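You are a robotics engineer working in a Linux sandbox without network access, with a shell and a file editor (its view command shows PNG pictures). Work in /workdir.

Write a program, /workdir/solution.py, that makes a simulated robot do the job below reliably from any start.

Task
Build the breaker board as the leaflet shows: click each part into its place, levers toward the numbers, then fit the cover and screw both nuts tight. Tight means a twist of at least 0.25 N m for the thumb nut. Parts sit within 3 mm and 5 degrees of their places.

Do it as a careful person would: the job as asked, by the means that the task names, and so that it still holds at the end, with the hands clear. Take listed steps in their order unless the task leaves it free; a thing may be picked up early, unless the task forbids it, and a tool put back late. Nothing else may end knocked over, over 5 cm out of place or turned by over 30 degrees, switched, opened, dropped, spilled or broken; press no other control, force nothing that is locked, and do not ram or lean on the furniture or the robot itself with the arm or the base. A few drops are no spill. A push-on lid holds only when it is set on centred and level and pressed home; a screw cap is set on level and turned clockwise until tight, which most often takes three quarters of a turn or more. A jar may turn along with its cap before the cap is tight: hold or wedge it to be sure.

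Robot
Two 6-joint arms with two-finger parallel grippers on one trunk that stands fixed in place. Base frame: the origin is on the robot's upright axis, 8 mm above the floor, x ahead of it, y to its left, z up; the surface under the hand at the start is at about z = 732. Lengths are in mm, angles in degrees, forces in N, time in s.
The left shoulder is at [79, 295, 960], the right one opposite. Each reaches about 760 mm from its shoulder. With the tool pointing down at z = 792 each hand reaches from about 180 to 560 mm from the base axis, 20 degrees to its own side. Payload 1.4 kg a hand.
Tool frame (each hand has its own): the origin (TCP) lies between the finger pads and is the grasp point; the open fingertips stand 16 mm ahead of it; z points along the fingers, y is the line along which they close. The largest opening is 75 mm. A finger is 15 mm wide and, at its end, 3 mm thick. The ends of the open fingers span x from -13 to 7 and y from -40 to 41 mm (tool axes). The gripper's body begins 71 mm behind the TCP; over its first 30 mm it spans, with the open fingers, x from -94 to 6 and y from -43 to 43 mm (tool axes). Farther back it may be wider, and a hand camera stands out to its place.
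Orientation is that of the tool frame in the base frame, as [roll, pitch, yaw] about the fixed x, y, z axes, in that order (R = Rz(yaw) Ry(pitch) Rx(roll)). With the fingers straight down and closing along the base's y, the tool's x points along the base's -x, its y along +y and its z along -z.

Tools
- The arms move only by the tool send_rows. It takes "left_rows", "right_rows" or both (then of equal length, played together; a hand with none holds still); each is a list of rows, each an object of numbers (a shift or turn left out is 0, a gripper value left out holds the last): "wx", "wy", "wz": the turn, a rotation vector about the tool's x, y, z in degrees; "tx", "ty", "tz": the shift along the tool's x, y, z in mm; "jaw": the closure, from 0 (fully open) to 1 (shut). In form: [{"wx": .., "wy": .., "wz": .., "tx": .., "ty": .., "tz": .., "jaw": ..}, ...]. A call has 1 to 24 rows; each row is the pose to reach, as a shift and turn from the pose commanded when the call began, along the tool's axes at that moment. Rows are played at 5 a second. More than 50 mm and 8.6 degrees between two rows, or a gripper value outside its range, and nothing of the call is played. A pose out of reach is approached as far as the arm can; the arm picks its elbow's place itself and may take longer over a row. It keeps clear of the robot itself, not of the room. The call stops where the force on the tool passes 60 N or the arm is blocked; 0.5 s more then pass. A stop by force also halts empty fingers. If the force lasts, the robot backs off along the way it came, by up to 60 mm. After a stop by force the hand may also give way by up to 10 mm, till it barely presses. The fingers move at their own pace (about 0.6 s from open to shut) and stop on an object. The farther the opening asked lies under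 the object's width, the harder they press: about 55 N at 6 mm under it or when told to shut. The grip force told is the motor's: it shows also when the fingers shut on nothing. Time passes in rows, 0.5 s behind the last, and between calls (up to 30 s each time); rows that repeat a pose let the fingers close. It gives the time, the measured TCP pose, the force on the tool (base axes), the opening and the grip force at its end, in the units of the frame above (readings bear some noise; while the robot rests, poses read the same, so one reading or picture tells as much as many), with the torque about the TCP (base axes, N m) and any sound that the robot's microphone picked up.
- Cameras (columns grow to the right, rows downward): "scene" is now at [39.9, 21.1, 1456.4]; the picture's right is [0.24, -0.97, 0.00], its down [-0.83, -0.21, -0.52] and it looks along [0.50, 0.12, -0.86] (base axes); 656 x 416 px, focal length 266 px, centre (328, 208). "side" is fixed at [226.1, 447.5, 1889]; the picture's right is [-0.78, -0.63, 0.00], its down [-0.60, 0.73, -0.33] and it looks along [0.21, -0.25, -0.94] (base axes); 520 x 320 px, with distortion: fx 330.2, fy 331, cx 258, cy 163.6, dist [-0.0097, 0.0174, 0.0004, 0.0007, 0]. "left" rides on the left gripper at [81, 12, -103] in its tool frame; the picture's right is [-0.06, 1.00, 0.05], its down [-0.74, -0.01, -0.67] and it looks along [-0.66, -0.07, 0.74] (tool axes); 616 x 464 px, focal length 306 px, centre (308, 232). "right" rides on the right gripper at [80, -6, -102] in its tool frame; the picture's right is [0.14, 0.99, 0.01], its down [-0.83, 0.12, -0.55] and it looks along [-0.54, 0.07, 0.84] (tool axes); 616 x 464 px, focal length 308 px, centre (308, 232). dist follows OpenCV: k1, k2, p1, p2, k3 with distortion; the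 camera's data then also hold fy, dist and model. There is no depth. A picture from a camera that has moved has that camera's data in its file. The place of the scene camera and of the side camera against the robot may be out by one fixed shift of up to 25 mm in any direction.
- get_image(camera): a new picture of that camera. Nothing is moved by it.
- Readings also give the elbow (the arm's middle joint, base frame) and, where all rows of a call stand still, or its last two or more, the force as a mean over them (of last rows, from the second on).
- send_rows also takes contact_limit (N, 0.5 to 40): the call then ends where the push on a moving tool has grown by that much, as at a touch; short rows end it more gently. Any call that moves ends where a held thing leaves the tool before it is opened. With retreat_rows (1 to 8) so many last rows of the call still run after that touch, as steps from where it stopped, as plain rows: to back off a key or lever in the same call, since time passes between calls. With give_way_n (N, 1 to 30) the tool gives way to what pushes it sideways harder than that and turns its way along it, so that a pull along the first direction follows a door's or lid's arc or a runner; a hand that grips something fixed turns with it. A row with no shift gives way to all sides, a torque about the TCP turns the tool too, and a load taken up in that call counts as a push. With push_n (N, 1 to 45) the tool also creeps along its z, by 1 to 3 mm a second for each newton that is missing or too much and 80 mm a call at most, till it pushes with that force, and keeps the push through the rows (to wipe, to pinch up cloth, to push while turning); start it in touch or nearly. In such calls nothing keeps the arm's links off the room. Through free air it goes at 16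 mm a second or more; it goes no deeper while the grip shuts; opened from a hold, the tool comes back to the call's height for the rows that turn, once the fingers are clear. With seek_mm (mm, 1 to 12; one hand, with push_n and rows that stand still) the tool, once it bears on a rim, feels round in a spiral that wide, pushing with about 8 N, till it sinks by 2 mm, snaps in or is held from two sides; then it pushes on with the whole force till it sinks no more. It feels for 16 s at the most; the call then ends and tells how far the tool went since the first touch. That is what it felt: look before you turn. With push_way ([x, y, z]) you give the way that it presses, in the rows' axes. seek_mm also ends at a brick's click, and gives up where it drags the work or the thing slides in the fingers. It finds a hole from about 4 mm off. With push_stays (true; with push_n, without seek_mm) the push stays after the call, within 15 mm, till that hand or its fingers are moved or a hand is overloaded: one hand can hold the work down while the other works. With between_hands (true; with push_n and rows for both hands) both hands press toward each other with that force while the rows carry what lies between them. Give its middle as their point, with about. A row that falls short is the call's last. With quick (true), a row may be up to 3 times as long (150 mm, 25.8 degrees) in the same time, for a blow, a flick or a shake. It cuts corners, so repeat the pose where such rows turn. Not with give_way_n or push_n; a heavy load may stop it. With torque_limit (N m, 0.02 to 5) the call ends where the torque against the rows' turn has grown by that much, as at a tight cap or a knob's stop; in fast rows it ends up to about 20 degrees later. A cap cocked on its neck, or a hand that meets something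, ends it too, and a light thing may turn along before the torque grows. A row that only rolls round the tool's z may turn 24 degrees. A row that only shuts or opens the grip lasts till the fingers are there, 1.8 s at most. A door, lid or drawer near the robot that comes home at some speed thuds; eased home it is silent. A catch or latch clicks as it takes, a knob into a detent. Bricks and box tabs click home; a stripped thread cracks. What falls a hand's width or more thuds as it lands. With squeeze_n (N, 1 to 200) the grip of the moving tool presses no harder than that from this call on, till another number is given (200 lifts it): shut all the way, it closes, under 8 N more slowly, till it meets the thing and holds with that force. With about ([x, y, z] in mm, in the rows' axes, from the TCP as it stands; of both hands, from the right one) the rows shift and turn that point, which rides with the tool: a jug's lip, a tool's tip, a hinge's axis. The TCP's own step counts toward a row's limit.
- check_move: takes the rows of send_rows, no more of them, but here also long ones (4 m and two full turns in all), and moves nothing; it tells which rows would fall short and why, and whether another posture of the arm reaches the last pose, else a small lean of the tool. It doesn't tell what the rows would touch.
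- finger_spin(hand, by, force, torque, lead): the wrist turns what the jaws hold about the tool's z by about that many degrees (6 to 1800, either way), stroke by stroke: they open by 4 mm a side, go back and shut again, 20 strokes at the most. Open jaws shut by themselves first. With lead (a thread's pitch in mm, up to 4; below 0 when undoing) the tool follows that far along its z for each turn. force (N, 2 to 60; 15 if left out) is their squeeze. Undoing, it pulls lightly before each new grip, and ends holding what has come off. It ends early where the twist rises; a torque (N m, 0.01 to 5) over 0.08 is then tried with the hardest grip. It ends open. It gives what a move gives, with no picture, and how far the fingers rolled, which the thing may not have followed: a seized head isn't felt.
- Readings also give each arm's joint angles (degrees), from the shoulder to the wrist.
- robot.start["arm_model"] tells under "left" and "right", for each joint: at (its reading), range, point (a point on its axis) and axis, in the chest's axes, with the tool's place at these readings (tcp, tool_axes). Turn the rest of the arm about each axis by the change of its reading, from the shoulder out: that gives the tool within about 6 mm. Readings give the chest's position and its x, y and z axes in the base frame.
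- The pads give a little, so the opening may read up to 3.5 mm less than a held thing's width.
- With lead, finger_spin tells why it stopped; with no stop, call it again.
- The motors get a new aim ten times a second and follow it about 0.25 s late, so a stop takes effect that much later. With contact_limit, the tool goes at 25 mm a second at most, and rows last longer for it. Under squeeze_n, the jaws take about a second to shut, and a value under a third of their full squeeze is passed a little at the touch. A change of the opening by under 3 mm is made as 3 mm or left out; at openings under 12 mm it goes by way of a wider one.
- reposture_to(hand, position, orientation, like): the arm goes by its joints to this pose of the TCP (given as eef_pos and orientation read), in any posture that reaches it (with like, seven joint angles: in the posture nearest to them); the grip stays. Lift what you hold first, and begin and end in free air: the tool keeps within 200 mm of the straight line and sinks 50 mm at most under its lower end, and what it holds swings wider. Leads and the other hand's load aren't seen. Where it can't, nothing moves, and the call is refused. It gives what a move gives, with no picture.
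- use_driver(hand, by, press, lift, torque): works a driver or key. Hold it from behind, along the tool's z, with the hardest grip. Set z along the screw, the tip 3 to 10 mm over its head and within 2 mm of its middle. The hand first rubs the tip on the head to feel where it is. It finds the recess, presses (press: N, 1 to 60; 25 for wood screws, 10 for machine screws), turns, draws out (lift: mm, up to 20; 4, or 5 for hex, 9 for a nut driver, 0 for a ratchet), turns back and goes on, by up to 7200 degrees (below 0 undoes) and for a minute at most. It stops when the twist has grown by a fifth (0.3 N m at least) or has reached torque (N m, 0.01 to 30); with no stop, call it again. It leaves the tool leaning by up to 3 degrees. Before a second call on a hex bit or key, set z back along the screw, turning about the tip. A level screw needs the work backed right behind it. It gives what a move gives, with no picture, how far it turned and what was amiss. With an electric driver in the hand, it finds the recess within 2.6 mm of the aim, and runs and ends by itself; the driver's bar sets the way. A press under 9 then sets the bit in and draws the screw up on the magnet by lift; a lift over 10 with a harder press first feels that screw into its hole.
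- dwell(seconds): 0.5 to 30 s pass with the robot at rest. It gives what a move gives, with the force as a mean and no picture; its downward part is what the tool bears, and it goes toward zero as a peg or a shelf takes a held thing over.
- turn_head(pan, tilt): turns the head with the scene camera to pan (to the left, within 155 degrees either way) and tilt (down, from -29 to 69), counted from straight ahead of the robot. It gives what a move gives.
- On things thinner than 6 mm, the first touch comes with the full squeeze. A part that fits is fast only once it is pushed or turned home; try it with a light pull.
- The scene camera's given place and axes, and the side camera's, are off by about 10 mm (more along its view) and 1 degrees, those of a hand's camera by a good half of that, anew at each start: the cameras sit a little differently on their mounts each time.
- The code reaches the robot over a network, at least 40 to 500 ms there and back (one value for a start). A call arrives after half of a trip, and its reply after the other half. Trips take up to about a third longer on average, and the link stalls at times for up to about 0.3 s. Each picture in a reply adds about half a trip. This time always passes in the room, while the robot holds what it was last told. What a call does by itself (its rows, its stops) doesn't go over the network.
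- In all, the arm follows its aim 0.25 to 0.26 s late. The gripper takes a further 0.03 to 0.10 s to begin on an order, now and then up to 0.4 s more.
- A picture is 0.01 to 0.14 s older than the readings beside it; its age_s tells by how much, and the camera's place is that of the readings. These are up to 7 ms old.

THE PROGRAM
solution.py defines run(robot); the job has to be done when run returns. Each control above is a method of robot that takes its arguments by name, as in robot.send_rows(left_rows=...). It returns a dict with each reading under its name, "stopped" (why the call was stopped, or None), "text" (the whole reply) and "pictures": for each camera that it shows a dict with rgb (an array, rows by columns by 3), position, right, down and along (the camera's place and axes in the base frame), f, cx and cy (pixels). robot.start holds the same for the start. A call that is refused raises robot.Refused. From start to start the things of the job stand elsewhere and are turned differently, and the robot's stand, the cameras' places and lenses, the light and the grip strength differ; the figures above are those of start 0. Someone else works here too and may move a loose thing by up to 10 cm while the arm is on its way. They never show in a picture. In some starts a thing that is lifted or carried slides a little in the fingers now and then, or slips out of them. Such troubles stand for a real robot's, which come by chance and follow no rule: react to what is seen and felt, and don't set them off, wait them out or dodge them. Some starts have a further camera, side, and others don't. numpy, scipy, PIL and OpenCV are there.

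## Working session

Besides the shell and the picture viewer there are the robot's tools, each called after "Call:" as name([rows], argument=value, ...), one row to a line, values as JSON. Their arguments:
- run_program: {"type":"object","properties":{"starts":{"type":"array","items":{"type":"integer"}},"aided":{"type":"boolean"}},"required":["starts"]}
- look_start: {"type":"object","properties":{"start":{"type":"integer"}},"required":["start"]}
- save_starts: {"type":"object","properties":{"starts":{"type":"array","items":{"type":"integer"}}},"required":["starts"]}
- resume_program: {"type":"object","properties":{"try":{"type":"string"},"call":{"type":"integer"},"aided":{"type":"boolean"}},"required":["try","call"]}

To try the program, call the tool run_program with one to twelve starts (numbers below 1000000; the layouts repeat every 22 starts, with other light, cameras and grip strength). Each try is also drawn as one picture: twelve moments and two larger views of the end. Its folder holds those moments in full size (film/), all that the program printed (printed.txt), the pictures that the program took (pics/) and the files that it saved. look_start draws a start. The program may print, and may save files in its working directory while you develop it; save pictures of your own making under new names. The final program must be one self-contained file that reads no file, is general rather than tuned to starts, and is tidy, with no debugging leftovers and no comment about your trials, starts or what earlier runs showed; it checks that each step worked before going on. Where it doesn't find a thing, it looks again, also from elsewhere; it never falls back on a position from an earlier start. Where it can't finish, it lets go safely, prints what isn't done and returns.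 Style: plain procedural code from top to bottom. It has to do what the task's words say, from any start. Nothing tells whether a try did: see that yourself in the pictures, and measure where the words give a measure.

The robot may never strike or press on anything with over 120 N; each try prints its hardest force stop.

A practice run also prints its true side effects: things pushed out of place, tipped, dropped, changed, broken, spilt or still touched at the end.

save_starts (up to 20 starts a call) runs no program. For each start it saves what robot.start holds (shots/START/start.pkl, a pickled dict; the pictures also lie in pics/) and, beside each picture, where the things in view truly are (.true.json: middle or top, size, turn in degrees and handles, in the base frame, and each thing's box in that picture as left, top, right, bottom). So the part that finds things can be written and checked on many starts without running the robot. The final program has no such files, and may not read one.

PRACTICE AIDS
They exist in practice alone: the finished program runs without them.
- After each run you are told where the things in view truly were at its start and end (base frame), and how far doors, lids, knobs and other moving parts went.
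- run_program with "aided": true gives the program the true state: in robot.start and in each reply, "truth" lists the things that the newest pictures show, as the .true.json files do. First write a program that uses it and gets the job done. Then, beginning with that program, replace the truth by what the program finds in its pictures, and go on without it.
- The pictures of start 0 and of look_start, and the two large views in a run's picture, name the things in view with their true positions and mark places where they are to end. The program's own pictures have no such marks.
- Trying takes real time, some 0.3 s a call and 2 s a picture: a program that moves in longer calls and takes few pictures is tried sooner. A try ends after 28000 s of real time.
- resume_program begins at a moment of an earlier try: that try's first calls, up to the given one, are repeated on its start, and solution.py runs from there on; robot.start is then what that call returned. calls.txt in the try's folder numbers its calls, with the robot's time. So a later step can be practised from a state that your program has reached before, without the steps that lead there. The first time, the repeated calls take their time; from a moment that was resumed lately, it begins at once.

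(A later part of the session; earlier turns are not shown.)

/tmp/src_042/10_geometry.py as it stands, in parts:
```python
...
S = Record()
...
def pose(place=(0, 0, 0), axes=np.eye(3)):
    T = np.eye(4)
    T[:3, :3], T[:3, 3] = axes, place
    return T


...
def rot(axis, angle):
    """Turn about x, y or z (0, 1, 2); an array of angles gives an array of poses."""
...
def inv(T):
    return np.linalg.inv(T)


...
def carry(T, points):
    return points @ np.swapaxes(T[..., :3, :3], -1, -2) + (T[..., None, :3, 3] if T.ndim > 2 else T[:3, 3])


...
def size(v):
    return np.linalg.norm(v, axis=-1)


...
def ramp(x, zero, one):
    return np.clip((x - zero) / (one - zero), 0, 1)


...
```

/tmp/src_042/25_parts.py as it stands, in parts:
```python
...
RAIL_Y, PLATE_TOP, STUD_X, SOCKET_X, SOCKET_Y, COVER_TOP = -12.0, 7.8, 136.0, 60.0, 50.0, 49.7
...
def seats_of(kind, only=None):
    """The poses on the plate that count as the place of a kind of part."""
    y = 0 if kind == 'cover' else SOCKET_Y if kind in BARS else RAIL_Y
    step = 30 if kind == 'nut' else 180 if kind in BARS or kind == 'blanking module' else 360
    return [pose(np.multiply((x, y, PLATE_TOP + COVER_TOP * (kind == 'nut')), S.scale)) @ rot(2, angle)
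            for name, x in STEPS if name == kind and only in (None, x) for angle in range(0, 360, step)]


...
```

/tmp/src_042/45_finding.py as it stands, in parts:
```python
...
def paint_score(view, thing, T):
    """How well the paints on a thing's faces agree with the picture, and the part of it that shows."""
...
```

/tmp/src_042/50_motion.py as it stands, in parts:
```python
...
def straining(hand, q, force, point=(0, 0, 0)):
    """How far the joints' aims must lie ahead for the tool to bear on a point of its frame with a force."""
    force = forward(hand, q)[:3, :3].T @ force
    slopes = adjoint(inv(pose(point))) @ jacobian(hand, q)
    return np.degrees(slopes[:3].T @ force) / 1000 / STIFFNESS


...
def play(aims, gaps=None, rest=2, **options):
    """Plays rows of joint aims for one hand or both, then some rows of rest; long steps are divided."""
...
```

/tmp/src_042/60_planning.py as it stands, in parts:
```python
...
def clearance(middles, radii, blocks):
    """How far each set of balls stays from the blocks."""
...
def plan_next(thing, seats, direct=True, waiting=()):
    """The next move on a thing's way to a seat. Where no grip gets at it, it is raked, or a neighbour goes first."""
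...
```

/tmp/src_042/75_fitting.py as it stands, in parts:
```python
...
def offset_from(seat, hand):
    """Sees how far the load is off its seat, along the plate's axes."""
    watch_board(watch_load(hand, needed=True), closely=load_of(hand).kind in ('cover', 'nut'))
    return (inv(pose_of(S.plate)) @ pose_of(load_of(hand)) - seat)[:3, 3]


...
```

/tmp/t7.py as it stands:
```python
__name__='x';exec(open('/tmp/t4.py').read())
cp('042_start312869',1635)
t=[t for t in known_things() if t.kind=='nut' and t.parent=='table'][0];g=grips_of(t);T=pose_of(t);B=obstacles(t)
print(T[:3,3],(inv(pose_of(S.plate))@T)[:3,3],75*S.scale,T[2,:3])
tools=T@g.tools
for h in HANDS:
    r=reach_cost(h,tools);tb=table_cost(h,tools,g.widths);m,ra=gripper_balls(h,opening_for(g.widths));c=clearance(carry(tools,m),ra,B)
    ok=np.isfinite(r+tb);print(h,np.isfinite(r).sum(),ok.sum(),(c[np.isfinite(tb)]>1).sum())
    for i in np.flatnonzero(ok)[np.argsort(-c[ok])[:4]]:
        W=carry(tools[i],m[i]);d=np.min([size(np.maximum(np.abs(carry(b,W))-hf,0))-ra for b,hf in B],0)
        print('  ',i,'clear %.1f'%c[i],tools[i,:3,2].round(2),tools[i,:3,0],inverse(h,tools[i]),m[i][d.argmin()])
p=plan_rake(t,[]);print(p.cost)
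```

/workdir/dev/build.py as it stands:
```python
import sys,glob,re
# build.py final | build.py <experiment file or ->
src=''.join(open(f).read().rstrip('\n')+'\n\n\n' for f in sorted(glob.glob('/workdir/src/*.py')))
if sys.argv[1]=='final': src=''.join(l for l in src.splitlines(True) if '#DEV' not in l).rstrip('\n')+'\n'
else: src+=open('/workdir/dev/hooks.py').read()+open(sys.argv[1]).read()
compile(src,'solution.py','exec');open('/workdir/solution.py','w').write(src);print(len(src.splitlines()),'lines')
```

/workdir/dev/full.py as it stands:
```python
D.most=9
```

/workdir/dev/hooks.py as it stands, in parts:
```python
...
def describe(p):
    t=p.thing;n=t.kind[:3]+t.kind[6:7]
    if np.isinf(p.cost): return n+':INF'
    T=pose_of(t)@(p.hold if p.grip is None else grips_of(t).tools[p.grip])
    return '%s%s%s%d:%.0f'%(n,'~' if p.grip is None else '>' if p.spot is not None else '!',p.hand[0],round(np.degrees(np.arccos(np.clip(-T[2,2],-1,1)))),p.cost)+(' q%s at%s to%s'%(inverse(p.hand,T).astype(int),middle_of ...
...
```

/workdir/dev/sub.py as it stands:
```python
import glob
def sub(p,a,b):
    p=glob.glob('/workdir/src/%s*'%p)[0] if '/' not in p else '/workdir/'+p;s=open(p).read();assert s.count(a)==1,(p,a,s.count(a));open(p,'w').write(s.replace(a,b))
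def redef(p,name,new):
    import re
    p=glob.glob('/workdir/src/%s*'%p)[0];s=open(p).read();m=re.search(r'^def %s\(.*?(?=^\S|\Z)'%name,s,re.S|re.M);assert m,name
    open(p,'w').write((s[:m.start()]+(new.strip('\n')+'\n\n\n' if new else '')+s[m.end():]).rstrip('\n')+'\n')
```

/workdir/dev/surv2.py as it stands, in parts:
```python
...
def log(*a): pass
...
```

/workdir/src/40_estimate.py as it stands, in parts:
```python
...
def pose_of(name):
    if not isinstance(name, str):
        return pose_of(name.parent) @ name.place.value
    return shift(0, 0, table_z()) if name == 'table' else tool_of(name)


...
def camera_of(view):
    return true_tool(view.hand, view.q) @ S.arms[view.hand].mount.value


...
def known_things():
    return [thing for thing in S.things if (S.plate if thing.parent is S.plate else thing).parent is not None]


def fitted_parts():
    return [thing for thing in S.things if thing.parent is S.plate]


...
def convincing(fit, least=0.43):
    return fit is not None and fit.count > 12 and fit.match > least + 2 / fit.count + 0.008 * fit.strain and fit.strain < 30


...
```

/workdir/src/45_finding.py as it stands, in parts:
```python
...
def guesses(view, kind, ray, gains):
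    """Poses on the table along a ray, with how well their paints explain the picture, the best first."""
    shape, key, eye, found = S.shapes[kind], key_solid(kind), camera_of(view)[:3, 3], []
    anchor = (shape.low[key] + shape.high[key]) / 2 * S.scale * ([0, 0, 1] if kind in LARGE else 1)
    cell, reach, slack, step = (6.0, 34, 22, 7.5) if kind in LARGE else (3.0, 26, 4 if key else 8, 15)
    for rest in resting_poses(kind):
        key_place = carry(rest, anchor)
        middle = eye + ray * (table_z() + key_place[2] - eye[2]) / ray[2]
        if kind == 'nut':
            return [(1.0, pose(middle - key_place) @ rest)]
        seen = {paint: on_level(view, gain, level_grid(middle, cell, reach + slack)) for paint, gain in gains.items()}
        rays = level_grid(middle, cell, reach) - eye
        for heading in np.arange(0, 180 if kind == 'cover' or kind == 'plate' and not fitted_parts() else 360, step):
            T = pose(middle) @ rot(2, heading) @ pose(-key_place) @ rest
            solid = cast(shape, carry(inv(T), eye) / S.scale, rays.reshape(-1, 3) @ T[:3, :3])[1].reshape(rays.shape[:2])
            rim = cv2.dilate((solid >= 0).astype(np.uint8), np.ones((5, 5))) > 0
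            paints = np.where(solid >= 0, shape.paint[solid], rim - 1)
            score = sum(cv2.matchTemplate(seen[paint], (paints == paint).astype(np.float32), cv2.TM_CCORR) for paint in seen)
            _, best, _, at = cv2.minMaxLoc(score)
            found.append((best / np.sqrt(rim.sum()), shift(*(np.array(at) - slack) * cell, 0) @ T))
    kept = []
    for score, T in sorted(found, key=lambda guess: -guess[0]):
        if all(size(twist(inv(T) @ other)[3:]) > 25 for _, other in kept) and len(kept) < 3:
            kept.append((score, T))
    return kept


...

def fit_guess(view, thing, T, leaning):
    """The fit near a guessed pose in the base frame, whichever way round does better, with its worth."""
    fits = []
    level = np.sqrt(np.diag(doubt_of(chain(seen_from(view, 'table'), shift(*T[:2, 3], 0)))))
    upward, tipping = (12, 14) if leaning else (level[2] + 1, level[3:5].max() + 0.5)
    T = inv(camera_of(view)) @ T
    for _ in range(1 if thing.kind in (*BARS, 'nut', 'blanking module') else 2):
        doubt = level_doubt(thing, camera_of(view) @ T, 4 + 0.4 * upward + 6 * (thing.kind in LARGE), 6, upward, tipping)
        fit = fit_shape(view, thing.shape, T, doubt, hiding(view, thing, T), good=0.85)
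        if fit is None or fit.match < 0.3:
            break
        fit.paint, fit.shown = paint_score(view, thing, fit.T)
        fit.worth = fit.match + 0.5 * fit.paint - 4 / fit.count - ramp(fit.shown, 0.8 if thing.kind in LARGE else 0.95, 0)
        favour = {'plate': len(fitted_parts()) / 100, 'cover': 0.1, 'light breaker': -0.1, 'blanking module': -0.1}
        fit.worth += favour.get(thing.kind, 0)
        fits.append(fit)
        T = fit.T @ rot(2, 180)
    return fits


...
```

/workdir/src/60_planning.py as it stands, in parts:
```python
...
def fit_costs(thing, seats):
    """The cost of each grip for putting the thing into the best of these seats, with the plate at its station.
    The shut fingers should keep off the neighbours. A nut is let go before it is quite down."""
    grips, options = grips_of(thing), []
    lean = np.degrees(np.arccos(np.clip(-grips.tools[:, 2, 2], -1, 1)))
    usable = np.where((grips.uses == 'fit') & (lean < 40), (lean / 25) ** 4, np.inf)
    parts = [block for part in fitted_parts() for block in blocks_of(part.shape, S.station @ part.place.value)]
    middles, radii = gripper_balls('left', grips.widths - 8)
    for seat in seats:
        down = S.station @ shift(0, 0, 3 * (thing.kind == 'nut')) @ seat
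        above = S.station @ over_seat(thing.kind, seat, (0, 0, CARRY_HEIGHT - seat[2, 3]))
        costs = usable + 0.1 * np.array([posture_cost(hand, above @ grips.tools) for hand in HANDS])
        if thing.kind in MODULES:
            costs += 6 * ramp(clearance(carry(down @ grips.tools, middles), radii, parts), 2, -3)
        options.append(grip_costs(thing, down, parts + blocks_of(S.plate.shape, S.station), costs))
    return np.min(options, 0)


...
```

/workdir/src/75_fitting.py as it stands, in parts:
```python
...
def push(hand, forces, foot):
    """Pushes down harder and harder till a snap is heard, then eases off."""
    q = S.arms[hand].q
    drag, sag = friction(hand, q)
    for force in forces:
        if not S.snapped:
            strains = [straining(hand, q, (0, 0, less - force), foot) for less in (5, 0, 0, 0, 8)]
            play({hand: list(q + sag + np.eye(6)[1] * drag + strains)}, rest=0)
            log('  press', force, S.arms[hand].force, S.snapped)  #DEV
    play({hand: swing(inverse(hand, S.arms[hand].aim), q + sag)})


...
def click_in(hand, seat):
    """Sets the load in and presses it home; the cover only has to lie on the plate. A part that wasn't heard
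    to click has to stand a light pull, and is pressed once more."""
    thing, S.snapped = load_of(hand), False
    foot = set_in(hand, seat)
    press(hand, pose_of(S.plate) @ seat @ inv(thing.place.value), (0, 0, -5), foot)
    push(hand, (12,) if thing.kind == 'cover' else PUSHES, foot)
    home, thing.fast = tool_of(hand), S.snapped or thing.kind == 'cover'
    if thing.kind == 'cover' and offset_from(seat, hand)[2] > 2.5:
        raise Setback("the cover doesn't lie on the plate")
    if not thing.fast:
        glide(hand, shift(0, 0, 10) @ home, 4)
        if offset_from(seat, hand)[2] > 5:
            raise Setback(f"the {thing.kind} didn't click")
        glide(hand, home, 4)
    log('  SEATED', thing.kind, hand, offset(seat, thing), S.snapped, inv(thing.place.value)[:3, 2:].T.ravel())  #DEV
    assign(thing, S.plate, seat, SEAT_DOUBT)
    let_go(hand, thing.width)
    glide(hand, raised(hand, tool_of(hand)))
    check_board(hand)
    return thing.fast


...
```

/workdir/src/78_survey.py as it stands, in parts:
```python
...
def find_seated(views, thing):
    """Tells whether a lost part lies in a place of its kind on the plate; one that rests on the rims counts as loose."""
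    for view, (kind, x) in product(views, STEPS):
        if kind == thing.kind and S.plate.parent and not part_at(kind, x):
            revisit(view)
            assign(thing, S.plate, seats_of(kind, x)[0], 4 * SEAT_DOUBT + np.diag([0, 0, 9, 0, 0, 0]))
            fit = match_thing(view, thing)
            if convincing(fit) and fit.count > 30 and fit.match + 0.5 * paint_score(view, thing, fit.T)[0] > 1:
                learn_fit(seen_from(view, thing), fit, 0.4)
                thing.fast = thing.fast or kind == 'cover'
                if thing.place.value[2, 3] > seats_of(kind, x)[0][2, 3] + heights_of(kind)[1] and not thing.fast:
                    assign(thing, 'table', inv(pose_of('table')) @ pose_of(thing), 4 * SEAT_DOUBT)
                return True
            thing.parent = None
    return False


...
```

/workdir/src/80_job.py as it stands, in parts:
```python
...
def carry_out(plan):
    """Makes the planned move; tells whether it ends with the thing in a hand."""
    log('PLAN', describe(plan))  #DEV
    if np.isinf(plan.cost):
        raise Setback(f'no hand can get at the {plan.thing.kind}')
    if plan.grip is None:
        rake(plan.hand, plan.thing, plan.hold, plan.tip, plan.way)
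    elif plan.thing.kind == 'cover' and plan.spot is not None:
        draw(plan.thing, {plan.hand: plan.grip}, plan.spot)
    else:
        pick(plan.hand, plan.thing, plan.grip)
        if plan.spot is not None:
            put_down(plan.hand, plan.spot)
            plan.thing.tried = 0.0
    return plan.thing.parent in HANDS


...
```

```bash
cd /workdir && python3 - <<'E'
exec(open('/workdir/dev/sub.py').read())
sub('60',"costs += 6 * ramp(clearance(carry(down @ grips.tools, middles), radii, parts), 2, -3)","costs += 20 * ramp(clearance(carry(down @ grips.tools, middles), radii, parts), 3.5, -1.5) ** 2")
sub('75',"""        if offset_from(seat, hand)[2] > 5:
""","""        if offset_from(seat, hand)[2] > 5:
            for part in fitted_parts():
                if size((part.place.value - seat)[:3, 3]) < 35:
                    part.fast = False
                    S.doubted.append(part)
""")
sub('75',"""to click has to stand a light pull, and is pressed once more.\"\"\"""","""to click has to stand a light pull, and is pressed once more; where it comes up, so may its neighbour.\"\"\"""")
sub('75',"""    for force in forces:
        if not S.snapped:
            strains = [straining(hand, q, (0, 0, less - force), foot) for less in (5, 0, 0, 0, 8)]
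            play({hand: list(q + sag + np.eye(6)[1] * drag + strains)}, rest=0)
            log('  press', force, S.arms[hand].force, S.snapped)  #DEV
""","""    with suppress(Setback):
        for force in forces:
            if not S.snapped:
                strains = [straining(hand, q, (0, 0, less - force), foot) for less in (5, 0, 0, 0, 8)]
                play({hand: list(q + sag + np.eye(6)[1] * drag + strains)}, rest=0)
                log('  press', force, S.arms[hand].force, S.snapped)  #DEV
""")
sub('78',"""            if convincing(fit) and fit.count > 30 and fit.match + 0.5 * paint_score(view, thing, fit.T)[0] > 1:
""","""            if convincing(fit) and fit.count > 30 and fit.strain < 18 and fit.match + paint_score(view, thing, fit.T)[0] / 2 > 1:
""")
sub('80',"""    if np.isinf(plan.cost):
        raise""","""    if np.isinf(plan.cost):
        S.doubted.append(plan.thing)
        raise""")
sub('45',"return [(1.0, pose(middle - key_place) @ rest)]","return [(1.0, pose(middle - key_place) @ rot(2, S.random.uniform(0, 90)) @ rest)]")
sub('45',"""def fit_guess(view, thing, T, leaning):""",'''def buried(point):
    """Whether a point lies inside a loose thing, where no other can be."""
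    others = [thing for thing in known_things() if thing.parent == 'table' and thing is not S.plate]
    places = [(carry(inv(pose_of(thing)), point) / S.scale, thing.shape.box) for thing in others]
    return any((place > box[0]).all() and (place < box[-1] * (1, 1, 0.7)).all() for place, box in places)


def fit_guess(view, thing, T, leaning):''')
sub('45',"        if fit is None or fit.match < 0.3:\n","        if fit is None or fit.match < 0.3 or buried(carry(camera_of(view) @ fit.T, thing.shape.middle * S.scale)):\n")
E
grep -n "def corners" -A4 src/*.py | head; grep -n "box" src/20_shapes.py
cat >> /tmp/t7.py <<'E'
T0=t.place.value.copy()
for a in range(0,15,2):
    t.place.value=T0@rot(2,a);p=plan_next(t,seats_of('nut',-STUD_X));print(a,describe(p))
E
python3 /tmp/t7.py | tail -8; python3 dev/surv2.py /workdir/src 042_start312869 042_start288967
```

```text
src/10_geometry.py:97:def corners(low, high):
src/10_geometry.py-98-    return np.array([[x, y, z] for x in (low[0], high[0]) for y in (low[1], high[1]) for z in (low[2], high[2])], float)
src/10_geometry.py-99-
src/10_geometry.py-100-
src/10_geometry.py-101-# ---------------------------------------------------------------- arms
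40:    """A solid is (paint, x0, x1, y0, y1, z0, z1, r): a box whose top edges along x are rounded by r,
51:                  box=corners(least, most), middle=(least + most) / 2)
0 nut:INF
2 nut!l0:21 q[-33  61 -27  56   0 -20] at[424  38] toFalse
4 nut!l0:18 q[-33  61 -27  56   0 -22] at[424  38] toFalse
6 nut!l0:17 q[-33  61 -27  55   0 -24] at[424  38] toFalse
8 nut!l0:19 q[-33  61 -26  55   0 -26] at[424  38] toFalse
10 nut!l0:22 q[-33  60 -26  55   0 -28] at[424  38] toFalse
12 nut:INF
14 nut:INF
042_start312869 h-22..2 s0.13..0.18 pl129 ma139 ea137 su126 ge104 pl122 pl114 st119 ne124 ea118 co114 li110 li126 bl120 nu119 nu127 55s
042_start288967 h1..14 s0.16..0.23 pl135 ma126 ea136 su114 ge123 pl129 pl127 st109 ne115 ea137 co115 li113 li122 bl116 nu138 nu133 40s
```

```bash
cd /workdir && ls src dev && wc -l src/*
```

```text
dev:
P.json
armerr.py
base0.py
bench.py
build.py
calls.py
chk.py
cover.py
det.py
dims.py
downs.py
e1.py
e2.py
e3.py
e30.py
e4.py
e5.py
e6.py
e7.py
e8.py
ends.py
fin.py
fing.py
flip.py
full.py
hooks.py
hues.py
layouts.json
leaf.py
lg.sh
lib.py
maps.py
match.py
mont.py
near.py
nuts.py
off0.py
par.py
pl.sh
pl2.sh
plan.py
plan2.py
plan3.py
replay.py
res.sh
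s2.sh
show.py
sm.py
st2.py
stand.py
strokes.py
sub.py
surv.py
surv2.py
tabcol.py
tm.py
tr.py

src:
10_geometry.py
20_shapes.py
25_parts.py
30_vision.py
40_estimate.py
45_finding.py
50_motion.py
60_planning.py
70_handling.py
75_fitting.py
78_survey.py
80_job.py
90_begin.py
   165 src/10_geometry.py
    76 src/20_shapes.py
    99 src/25_parts.py
   234 src/30_vision.py
   267 src/40_estimate.py
   191 src/45_finding.py
   167 src/50_motion.py
   457 src/60_planning.py
   250 src/70_handling.py
   210 src/75_fitting.py
   176 src/78_survey.py
    82 src/80_job.py
    48 src/90_begin.py
  2422 total
```

```bash
cd /workdir && python3 dev/build.py dev/full.py && wc -l solution.py
```

```text
2518 lines
2518 solution.py
```

Call:
run_program(starts=[1044,1031,1070,610006,610016,454418])

```text
start 1044: the program ran to its end; ended at 2646 s after 1416 calls; force stops 0; side effects: none; picture: runs/047_start1044/film.png
truly, at the start (base frame, mm): breaker board back plate middle [591.0, -31.0, 769.0], turned 82.0 degrees; breaker board cover middle [701.0, 321.0, 767.0], turned -98.0 degrees; main switch middle [450.0, 315.0, 752.0], turned -53.0 degrees; earth leakage unit middle [354.0, -299.0, 752.0], turned -80.0 degrees; surge arrester middle [381.0, -473.0, 770.0], turned -99.0 degrees; stove circuit breaker middle [479.0, -358.0, 770.0], turned 65.0 degrees; geyser circuit breaker middle [653.0, -311.0, 770.0], turned -121.0 degrees; plug circuit breaker middle [643.0, -246.0, 770.0], turned 73.0 degrees; plug circuit breaker middle [505.0, -443.0, 770.0], turned 77.0 degrees; light circuit breaker middle [566.0, 321.0, 770.0], turned -126.0 degrees; light circuit breaker middle [503.0, 221.0, 770.0], turned 82.0 degrees; blanking module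 middle [497.0, 521.0, 742.0], turned -53.0 degrees; neutral bar middle [348.0, -94.0, 739.0], turned 168.0 degrees; earth bar middle [738.0, -383.0, 739.0], turned -120.0 degrees; thumb nut middle [417.0, 180.0, 741.0], turned -3.0 degrees; thumb nut middle [481.0, -212.0, 741.0], turned -35.0 degrees
truly, at the end (base frame, mm): breaker board back plate middle [377.0, -29.0, 769.0], turned 87.0 degrees; breaker board cover middle [377.0, -29.0, 773.0], turned 88.0 degrees; main switch middle [384.0, -130.0, 778.0], turned 87.0 degrees; earth leakage unit middle [386.0, -90.0, 778.0], turned 87.0 degrees; surge arrester middle [388.0, -60.0, 778.0], turned 87.0 degrees; stove circuit breaker middle [389.0, -40.0, 778.0], turned 88.0 degrees; geyser circuit breaker middle [390.0, -20.0, 778.0], turned 87.0 degrees; plug circuit breaker middle [392.0, 20.0, 778.0], turned 87.0 degrees; plug circuit breaker middle [391.0, 0.0, 778.0], turned 87.0 degrees; light circuit breaker middle [393.0, 61.0, 778.0], turned 87.0 degrees; light circuit breaker middle [392.0, 40.0, 778.0], turned 87.0 degrees; blanking module middle [394.0, 81.0, 773.0], turned 88.0 degrees; neutral bar middle [324.0, -87.0, 753.0], turned 88.0 degrees; earth bar middle [330.0, 33.0, 753.0], turned -92.0 degrees; thumb nut middle [396.0, 107.0, 797.0], turned -59.0 degrees; thumb nut middle [383.0, -166.0, 797.0], turned 114.0 degrees
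The board is built.

start 1031: the program ran to its end; ended at 1996 s after 1228 calls; force stops 0; side effects: none; picture: runs/047_start1031/film.png
truly, at the start (base frame, mm): breaker board back plate middle [525.0, 39.0, 777.0], turned -99.0 degrees; breaker board cover middle [665.0, 446.0, 776.0], turned 109.0 degrees; main switch middle [410.0, 453.0, 760.0], turned -61.0 degrees; earth leakage unit middle [375.0, -350.0, 760.0], turned 52.0 degrees; surge arrester middle [553.0, 222.0, 778.0], turned 82.0 degrees; stove circuit breaker middle [505.0, 286.0, 778.0], turned 85.0 degrees; geyser circuit breaker middle [649.0, -312.0, 778.0], turned 94.0 degrees; plug circuit breaker middle [521.0, -438.0, 778.0], turned 59.0 degrees; plug circuit breaker middle [466.0, -214.0, 778.0], turned -112.0 degrees; light circuit breaker middle [475.0, -294.0, 778.0], turned -47.0 degrees; light circuit breaker middle [577.0, -189.0, 778.0], turned -89.0 degrees; blanking module middle [322.0, 145.0, 750.0], turned 50.0 degrees; neutral bar middle [345.0, 56.0, 747.0], turned 178.0 degrees; earth bar middle [367.0, -26.0, 747.0], turned 127.0 degrees; thumb nut middle [665.0, -16.0, 748.0], turned 1.0 degrees; thumb nut middle [300.0, 244.0, 748.0], turned -168.0 degrees
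truly, at the end (base frame, mm): breaker board back plate middle [358.0, 21.0, 777.0], turned -88.0 degrees; breaker board cover middle [359.0, 21.0, 782.0], turned -88.0 degrees; main switch middle [343.0, 123.0, 786.0], turned -88.0 degrees; earth leakage unit middle [344.0, 82.0, 786.0], turned -88.0 degrees; surge arrester middle [345.0, 51.0, 786.0], turned -88.0 degrees; stove circuit breaker middle [346.0, 31.0, 786.0], turned -88.0 degrees; geyser circuit breaker middle [346.0, 10.0, 786.0], turned -88.0 degrees; plug circuit breaker middle [348.0, -31.0, 786.0], turned -88.0 degrees; plug circuit breaker middle [347.0, -11.0, 786.0], turned -88.0 degrees; light circuit breaker middle [348.0, -52.0, 786.0], turned -88.0 degrees; light circuit breaker middle [349.0, -72.0, 786.0], turned -88.0 degrees; blanking module middle [350.0, -93.0, 781.0], turned 92.0 degrees; neutral bar middle [408.0, 84.0, 761.0], turned -89.0 degrees; earth bar middle [412.0, -39.0, 761.0], turned 92.0 degrees; thumb nut middle [351.0, -119.0, 806.0], turned -136.0 degrees; thumb nut middle [342.0, 160.0, 806.0], turned 158.0 degrees
The board is built.

start 1070: the program ran to its end; ended at 2436 s after 1348 calls; force stops 0; side effects: none; picture: runs/047_start1070/film.png
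truly, at the start (base frame, mm): breaker board back plate middle [525.0, 42.0, 778.0], turned -80.0 degrees; breaker board cover middle [579.0, 375.0, 777.0], turned -88.0 degrees; main switch middle [378.0, 542.0, 763.0], turned 23.0 degrees; earth leakage unit middle [314.0, -514.0, 763.0], turned -162.0 degrees; surge arrester middle [500.0, -207.0, 779.0], turned 63.0 degrees; stove circuit breaker middle [354.0, 147.0, 779.0], turned -113.0 degrees; geyser circuit breaker middle [450.0, -289.0, 779.0], turned -94.0 degrees; plug circuit breaker middle [598.0, -275.0, 779.0], turned -124.0 degrees; plug circuit breaker middle [392.0, -329.0, 779.0], turned -111.0 degrees; light circuit breaker middle [441.0, 314.0, 779.0], turned 84.0 degrees; light circuit breaker middle [557.0, -453.0, 779.0], turned -51.0 degrees; blanking module middle [316.0, 304.0, 754.0], turned -112.0 degrees; neutral bar middle [259.0, -286.0, 751.0], turned -78.0 degrees; earth bar middle [381.0, -153.0, 751.0], turned -167.0 degrees; thumb nut middle [311.0, -193.0, 752.0], turned -148.0 degrees; thumb nut middle [361.0, 27.0, 752.0], turned -136.0 degrees
truly, at the end (base frame, mm): breaker board back plate middle [335.0, -3.0, 778.0], turned -81.0 degrees; breaker board cover middle [335.0, -2.0, 783.0], turned -81.0 degrees; main switch middle [309.0, 87.0, 786.0], turned -81.0 degrees; earth leakage unit middle [315.0, 50.0, 786.0], turned -81.0 degrees; surge arrester middle [319.0, 23.0, 786.0], turned -81.0 degrees; stove circuit breaker middle [322.0, 4.0, 786.0], turned -81.0 degrees; geyser circuit breaker middle [325.0, -14.0, 786.0], turned -81.0 degrees; plug circuit breaker middle [331.0, -51.0, 786.0], turned -81.0 degrees; plug circuit breaker middle [328.0, -32.0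, 786.0], turned -81.0 degrees; light circuit breaker middle [334.0, -69.0, 786.0], turned -82.0 degrees; light circuit breaker middle [337.0, -87.0, 786.0], turned -81.0 degrees; blanking module middle [339.0, -106.0, 782.0], turned 99.0 degrees; neutral bar middle [372.0, 59.0, 764.0], turned 99.0 degrees; earth bar middle [389.0, -51.0, 764.0], turned 99.0 degrees; thumb nut middle [343.0, -129.0, 804.0], turned -82.0 degrees; thumb nut middle [304.0, 120.0, 804.0], turned 143.0 degrees
The board is built.

start 610006: the program ran to its end; ended at 2219 s after 1397 calls; force stops 0; side effects: none; picture: runs/047_start610006/film.png
truly, at the start (base frame, mm): breaker board back plate middle [519.0, 165.0, 782.0], turned -81.0 degrees; breaker board cover middle [522.0, 530.0, 780.0], turned 83.0 degrees; main switch middle [307.0, 582.0, 765.0], turned 13.0 degrees; earth leakage unit middle [424.0, -286.0, 765.0], turned 12.0 degrees; surge arrester middle [687.0, -222.0, 783.0], turned -62.0 degrees; stove circuit breaker middle [348.0, 379.0, 783.0], turned 127.0 degrees; geyser circuit breaker middle [570.0, -153.0, 783.0], turned -45.0 degrees; plug circuit breaker middle [259.0, 273.0, 783.0], turned 98.0 degrees; plug circuit breaker middle [541.0, -63.0, 783.0], turned 139.0 degrees; light circuit breaker middle [593.0, -359.0, 783.0], turned 113.0 degrees; light circuit breaker middle [560.0, -234.0, 783.0], turned -108.0 degrees; blanking module middle [245.0, 377.0, 754.0], turned 153.0 degrees; neutral bar middle [378.0, 122.0, 751.0], turned -37.0 degrees; earth bar middle [349.0, 274.0, 751.0], turned 119.0 degrees; thumb nut middle [443.0, -132.0, 753.0], turned -109.0 degrees; thumb nut middle [373.0, -20.0, 753.0], turned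 164.0 degrees
truly, at the end (base frame, mm): breaker board back plate middle [351.0, 27.0, 782.0], turned -81.0 degrees; breaker board cover middle [351.0, 28.0, 787.0], turned -81.0 degrees; main switch middle [322.0, 129.0, 791.0], turned -81.0 degrees; earth leakage unit middle [329.0, 88.0, 791.0], turned -81.0 degrees; surge arrester middle [334.0, 57.0, 791.0], turned -80.0 degrees; stove circuit breaker middle [337.0, 36.0, 791.0], turned -81.0 degrees; geyser circuit breaker middle [340.0, 15.0, 791.0], turned -81.0 degrees; plug circuit breaker middle [347.0, -26.0, 791.0], turned -81.0 degrees; plug circuit breaker middle [343.0, -6.0, 791.0], turned -81.0 degrees; light circuit breaker middle [353.0, -68.0, 791.0], turned -81.0 degrees; light circuit breaker middle [350.0, -47.0, 791.0], turned -81.0 degrees; blanking module middle [357.0, -89.0, 787.0], turned 99.0 degrees; neutral bar middle [393.0, 98.0, 766.0], turned 99.0 degrees; earth bar middle [412.0, -26.0, 766.0], turned -80.0 degrees; thumb nut middle [316.0, 166.0, 811.0], turned -8.0 degrees; thumb nut middle [361.0, -115.0, 811.0], turned 176.0 degrees
The board is built.

start 610016: the program ran to its end; ended at 2434 s after 1246 calls; force stops 0; side effects: none; picture: runs/047_start610016/film.png
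truly, at the start (base frame, mm): breaker board back plate middle [649.0, 168.0, 768.0], turned -113.0 degrees; breaker board cover middle [671.0, 523.0, 767.0], turned -78.0 degrees; main switch middle [309.0, 524.0, 751.0], turned 109.0 degrees; earth leakage unit middle [390.0, -365.0, 751.0], turned -120.0 degrees; surge arrester middle [449.0, 469.0, 769.0], turned 78.0 degrees; stove circuit breaker middle [519.0, -126.0, 769.0], turned -123.0 degrees; geyser circuit breaker middle [685.0, -30.0, 769.0], turned -68.0 degrees; plug circuit breaker middle [475.0, -285.0, 769.0], turned -104.0 degrees; plug circuit breaker middle [493.0, -18.0, 769.0], turned 44.0 degrees; light circuit breaker middle [512.0, 393.0, 769.0], turned -76.0 degrees; light circuit breaker middle [733.0, -229.0, 769.0], turned -55.0 degrees; blanking module middle [375.0, 337.0, 741.0], turned 19.0 degrees; neutral bar middle [518.0, 300.0, 738.0], turned -141.0 degrees; earth bar middle [513.0, -216.0, 738.0], turned 7.0 degrees; thumb nut middle [748.0, -64.0, 739.0], turned -169.0 degrees; thumb nut middle [465.0, 230.0, 739.0], turned -37.0 degrees
truly, at the end (base frame, mm): breaker board back plate middle [374.0, 19.0, 768.0], turned -89.0 degrees; breaker board cover middle [375.0, 19.0, 773.0], turned -89.0 degrees; main switch middle [360.0, 121.0, 777.0], turned -88.0 degrees; earth leakage unit middle [361.0, 80.0, 777.0], turned -89.0 degrees; surge arrester middle [361.0, 49.0, 777.0], turned -89.0 degrees; stove circuit breaker middle [362.0, 29.0, 777.0], turned -89.0 degrees; geyser circuit breaker middle [362.0, 9.0, 777.0], turned -89.0 degrees; plug circuit breaker middle [363.0, -12.0, 777.0], turned -89.0 degrees; plug circuit breaker middle [363.0, -32.0, 777.0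], turned -89.0 degrees; light circuit breaker middle [364.0, -53.0, 777.0], turned -89.0 degrees; light circuit breaker middle [365.0, -73.0, 777.0], turned -89.0 degrees; blanking module middle [365.0, -95.0, 772.0], turned -88.0 degrees; neutral bar middle [424.0, 82.0, 752.0], turned 92.0 degrees; earth bar middle [427.0, -41.0, 752.0], turned 91.0 degrees; thumb nut middle [366.0, -120.0, 797.0], turned -141.0 degrees; thumb nut middle [359.0, 158.0, 797.0], turned -62.0 degrees
The board is built.

start 454418: the program ran to its end; ended at 3552 s after 2050 calls; force stops 0; side effects: none; picture: runs/047_start454418/film.png
truly, at the start (base frame, mm): breaker board back plate middle [523.0, -26.0, 783.0], turned -93.0 degrees; breaker board cover middle [577.0, 348.0, 781.0], turned -83.0 degrees; main switch middle [296.0, 295.0, 767.0], turned -150.0 degrees; earth leakage unit middle [744.0, -253.0, 767.0], turned 94.0 degrees; surge arrester middle [346.0, -299.0, 784.0], turned -69.0 degrees; stove circuit breaker middle [421.0, 360.0, 784.0], turned 69.0 degrees; geyser circuit breaker middle [374.0, 238.0, 784.0], turned 97.0 degrees; plug circuit breaker middle [553.0, -257.0, 784.0], turned -104.0 degrees; plug circuit breaker middle [445.0, -327.0, 784.0], turned -100.0 degrees; light circuit breaker middle [687.0, -337.0, 784.0], turned 104.0 degrees; light circuit breaker middle [520.0, -207.0, 784.0], turned 76.0 degrees; blanking module middle [294.0, 396.0, 758.0], turned -101.0 degrees; neutral bar middle [309.0, 158.0, 755.0], turned -9.0 degrees; earth bar middle [341.0, -95.0, 755.0], turned -4.0 degrees; thumb nut middle [375.0, -177.0, 756.0], turned -17.0 degrees; thumb nut middle [421.0, 6.0, 756.0], turned 31.0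 degrees
truly, at the end (base frame, mm): breaker board back plate middle [381.0, 4.0, 783.0], turned -96.0 degrees; breaker board cover middle [381.0, 5.0, 787.0], turned -97.0 degrees; main switch middle [380.0, 99.0, 791.0], turned -96.0 degrees; earth leakage unit middle [376.0, 62.0, 791.0], turned -96.0 degrees; surge arrester middle [373.0, 34.0, 791.0], turned -96.0 degrees; stove circuit breaker middle [371.0, 15.0, 791.0], turned -97.0 degrees; geyser circuit breaker middle [368.0, -4.0, 791.0], turned -97.0 degrees; plug circuit breaker middle [366.0, -23.0, 791.0], turned -96.0 degrees; plug circuit breaker middle [364.0, -41.0, 791.0], turned -97.0 degrees; light circuit breaker middle [360.0, -79.0, 791.0], turned -96.0 degrees; light circuit breaker middle [362.0, -60.0, 791.0], turned -96.0 degrees; blanking module middle [358.0, -98.0, 787.0], turned 83.0 degrees; earth bar middle [421.0, -57.0, 768.0], turned 83.0 degrees; thumb nut middle [355.0, -122.0, 809.0], turned -180.0 degrees; thumb nut middle [535.0, 144.0, 761.0], turned -155.0 degrees
Giving up: cannot access local variable 'count' where it is not associated with a value.
Not done: nut.
```

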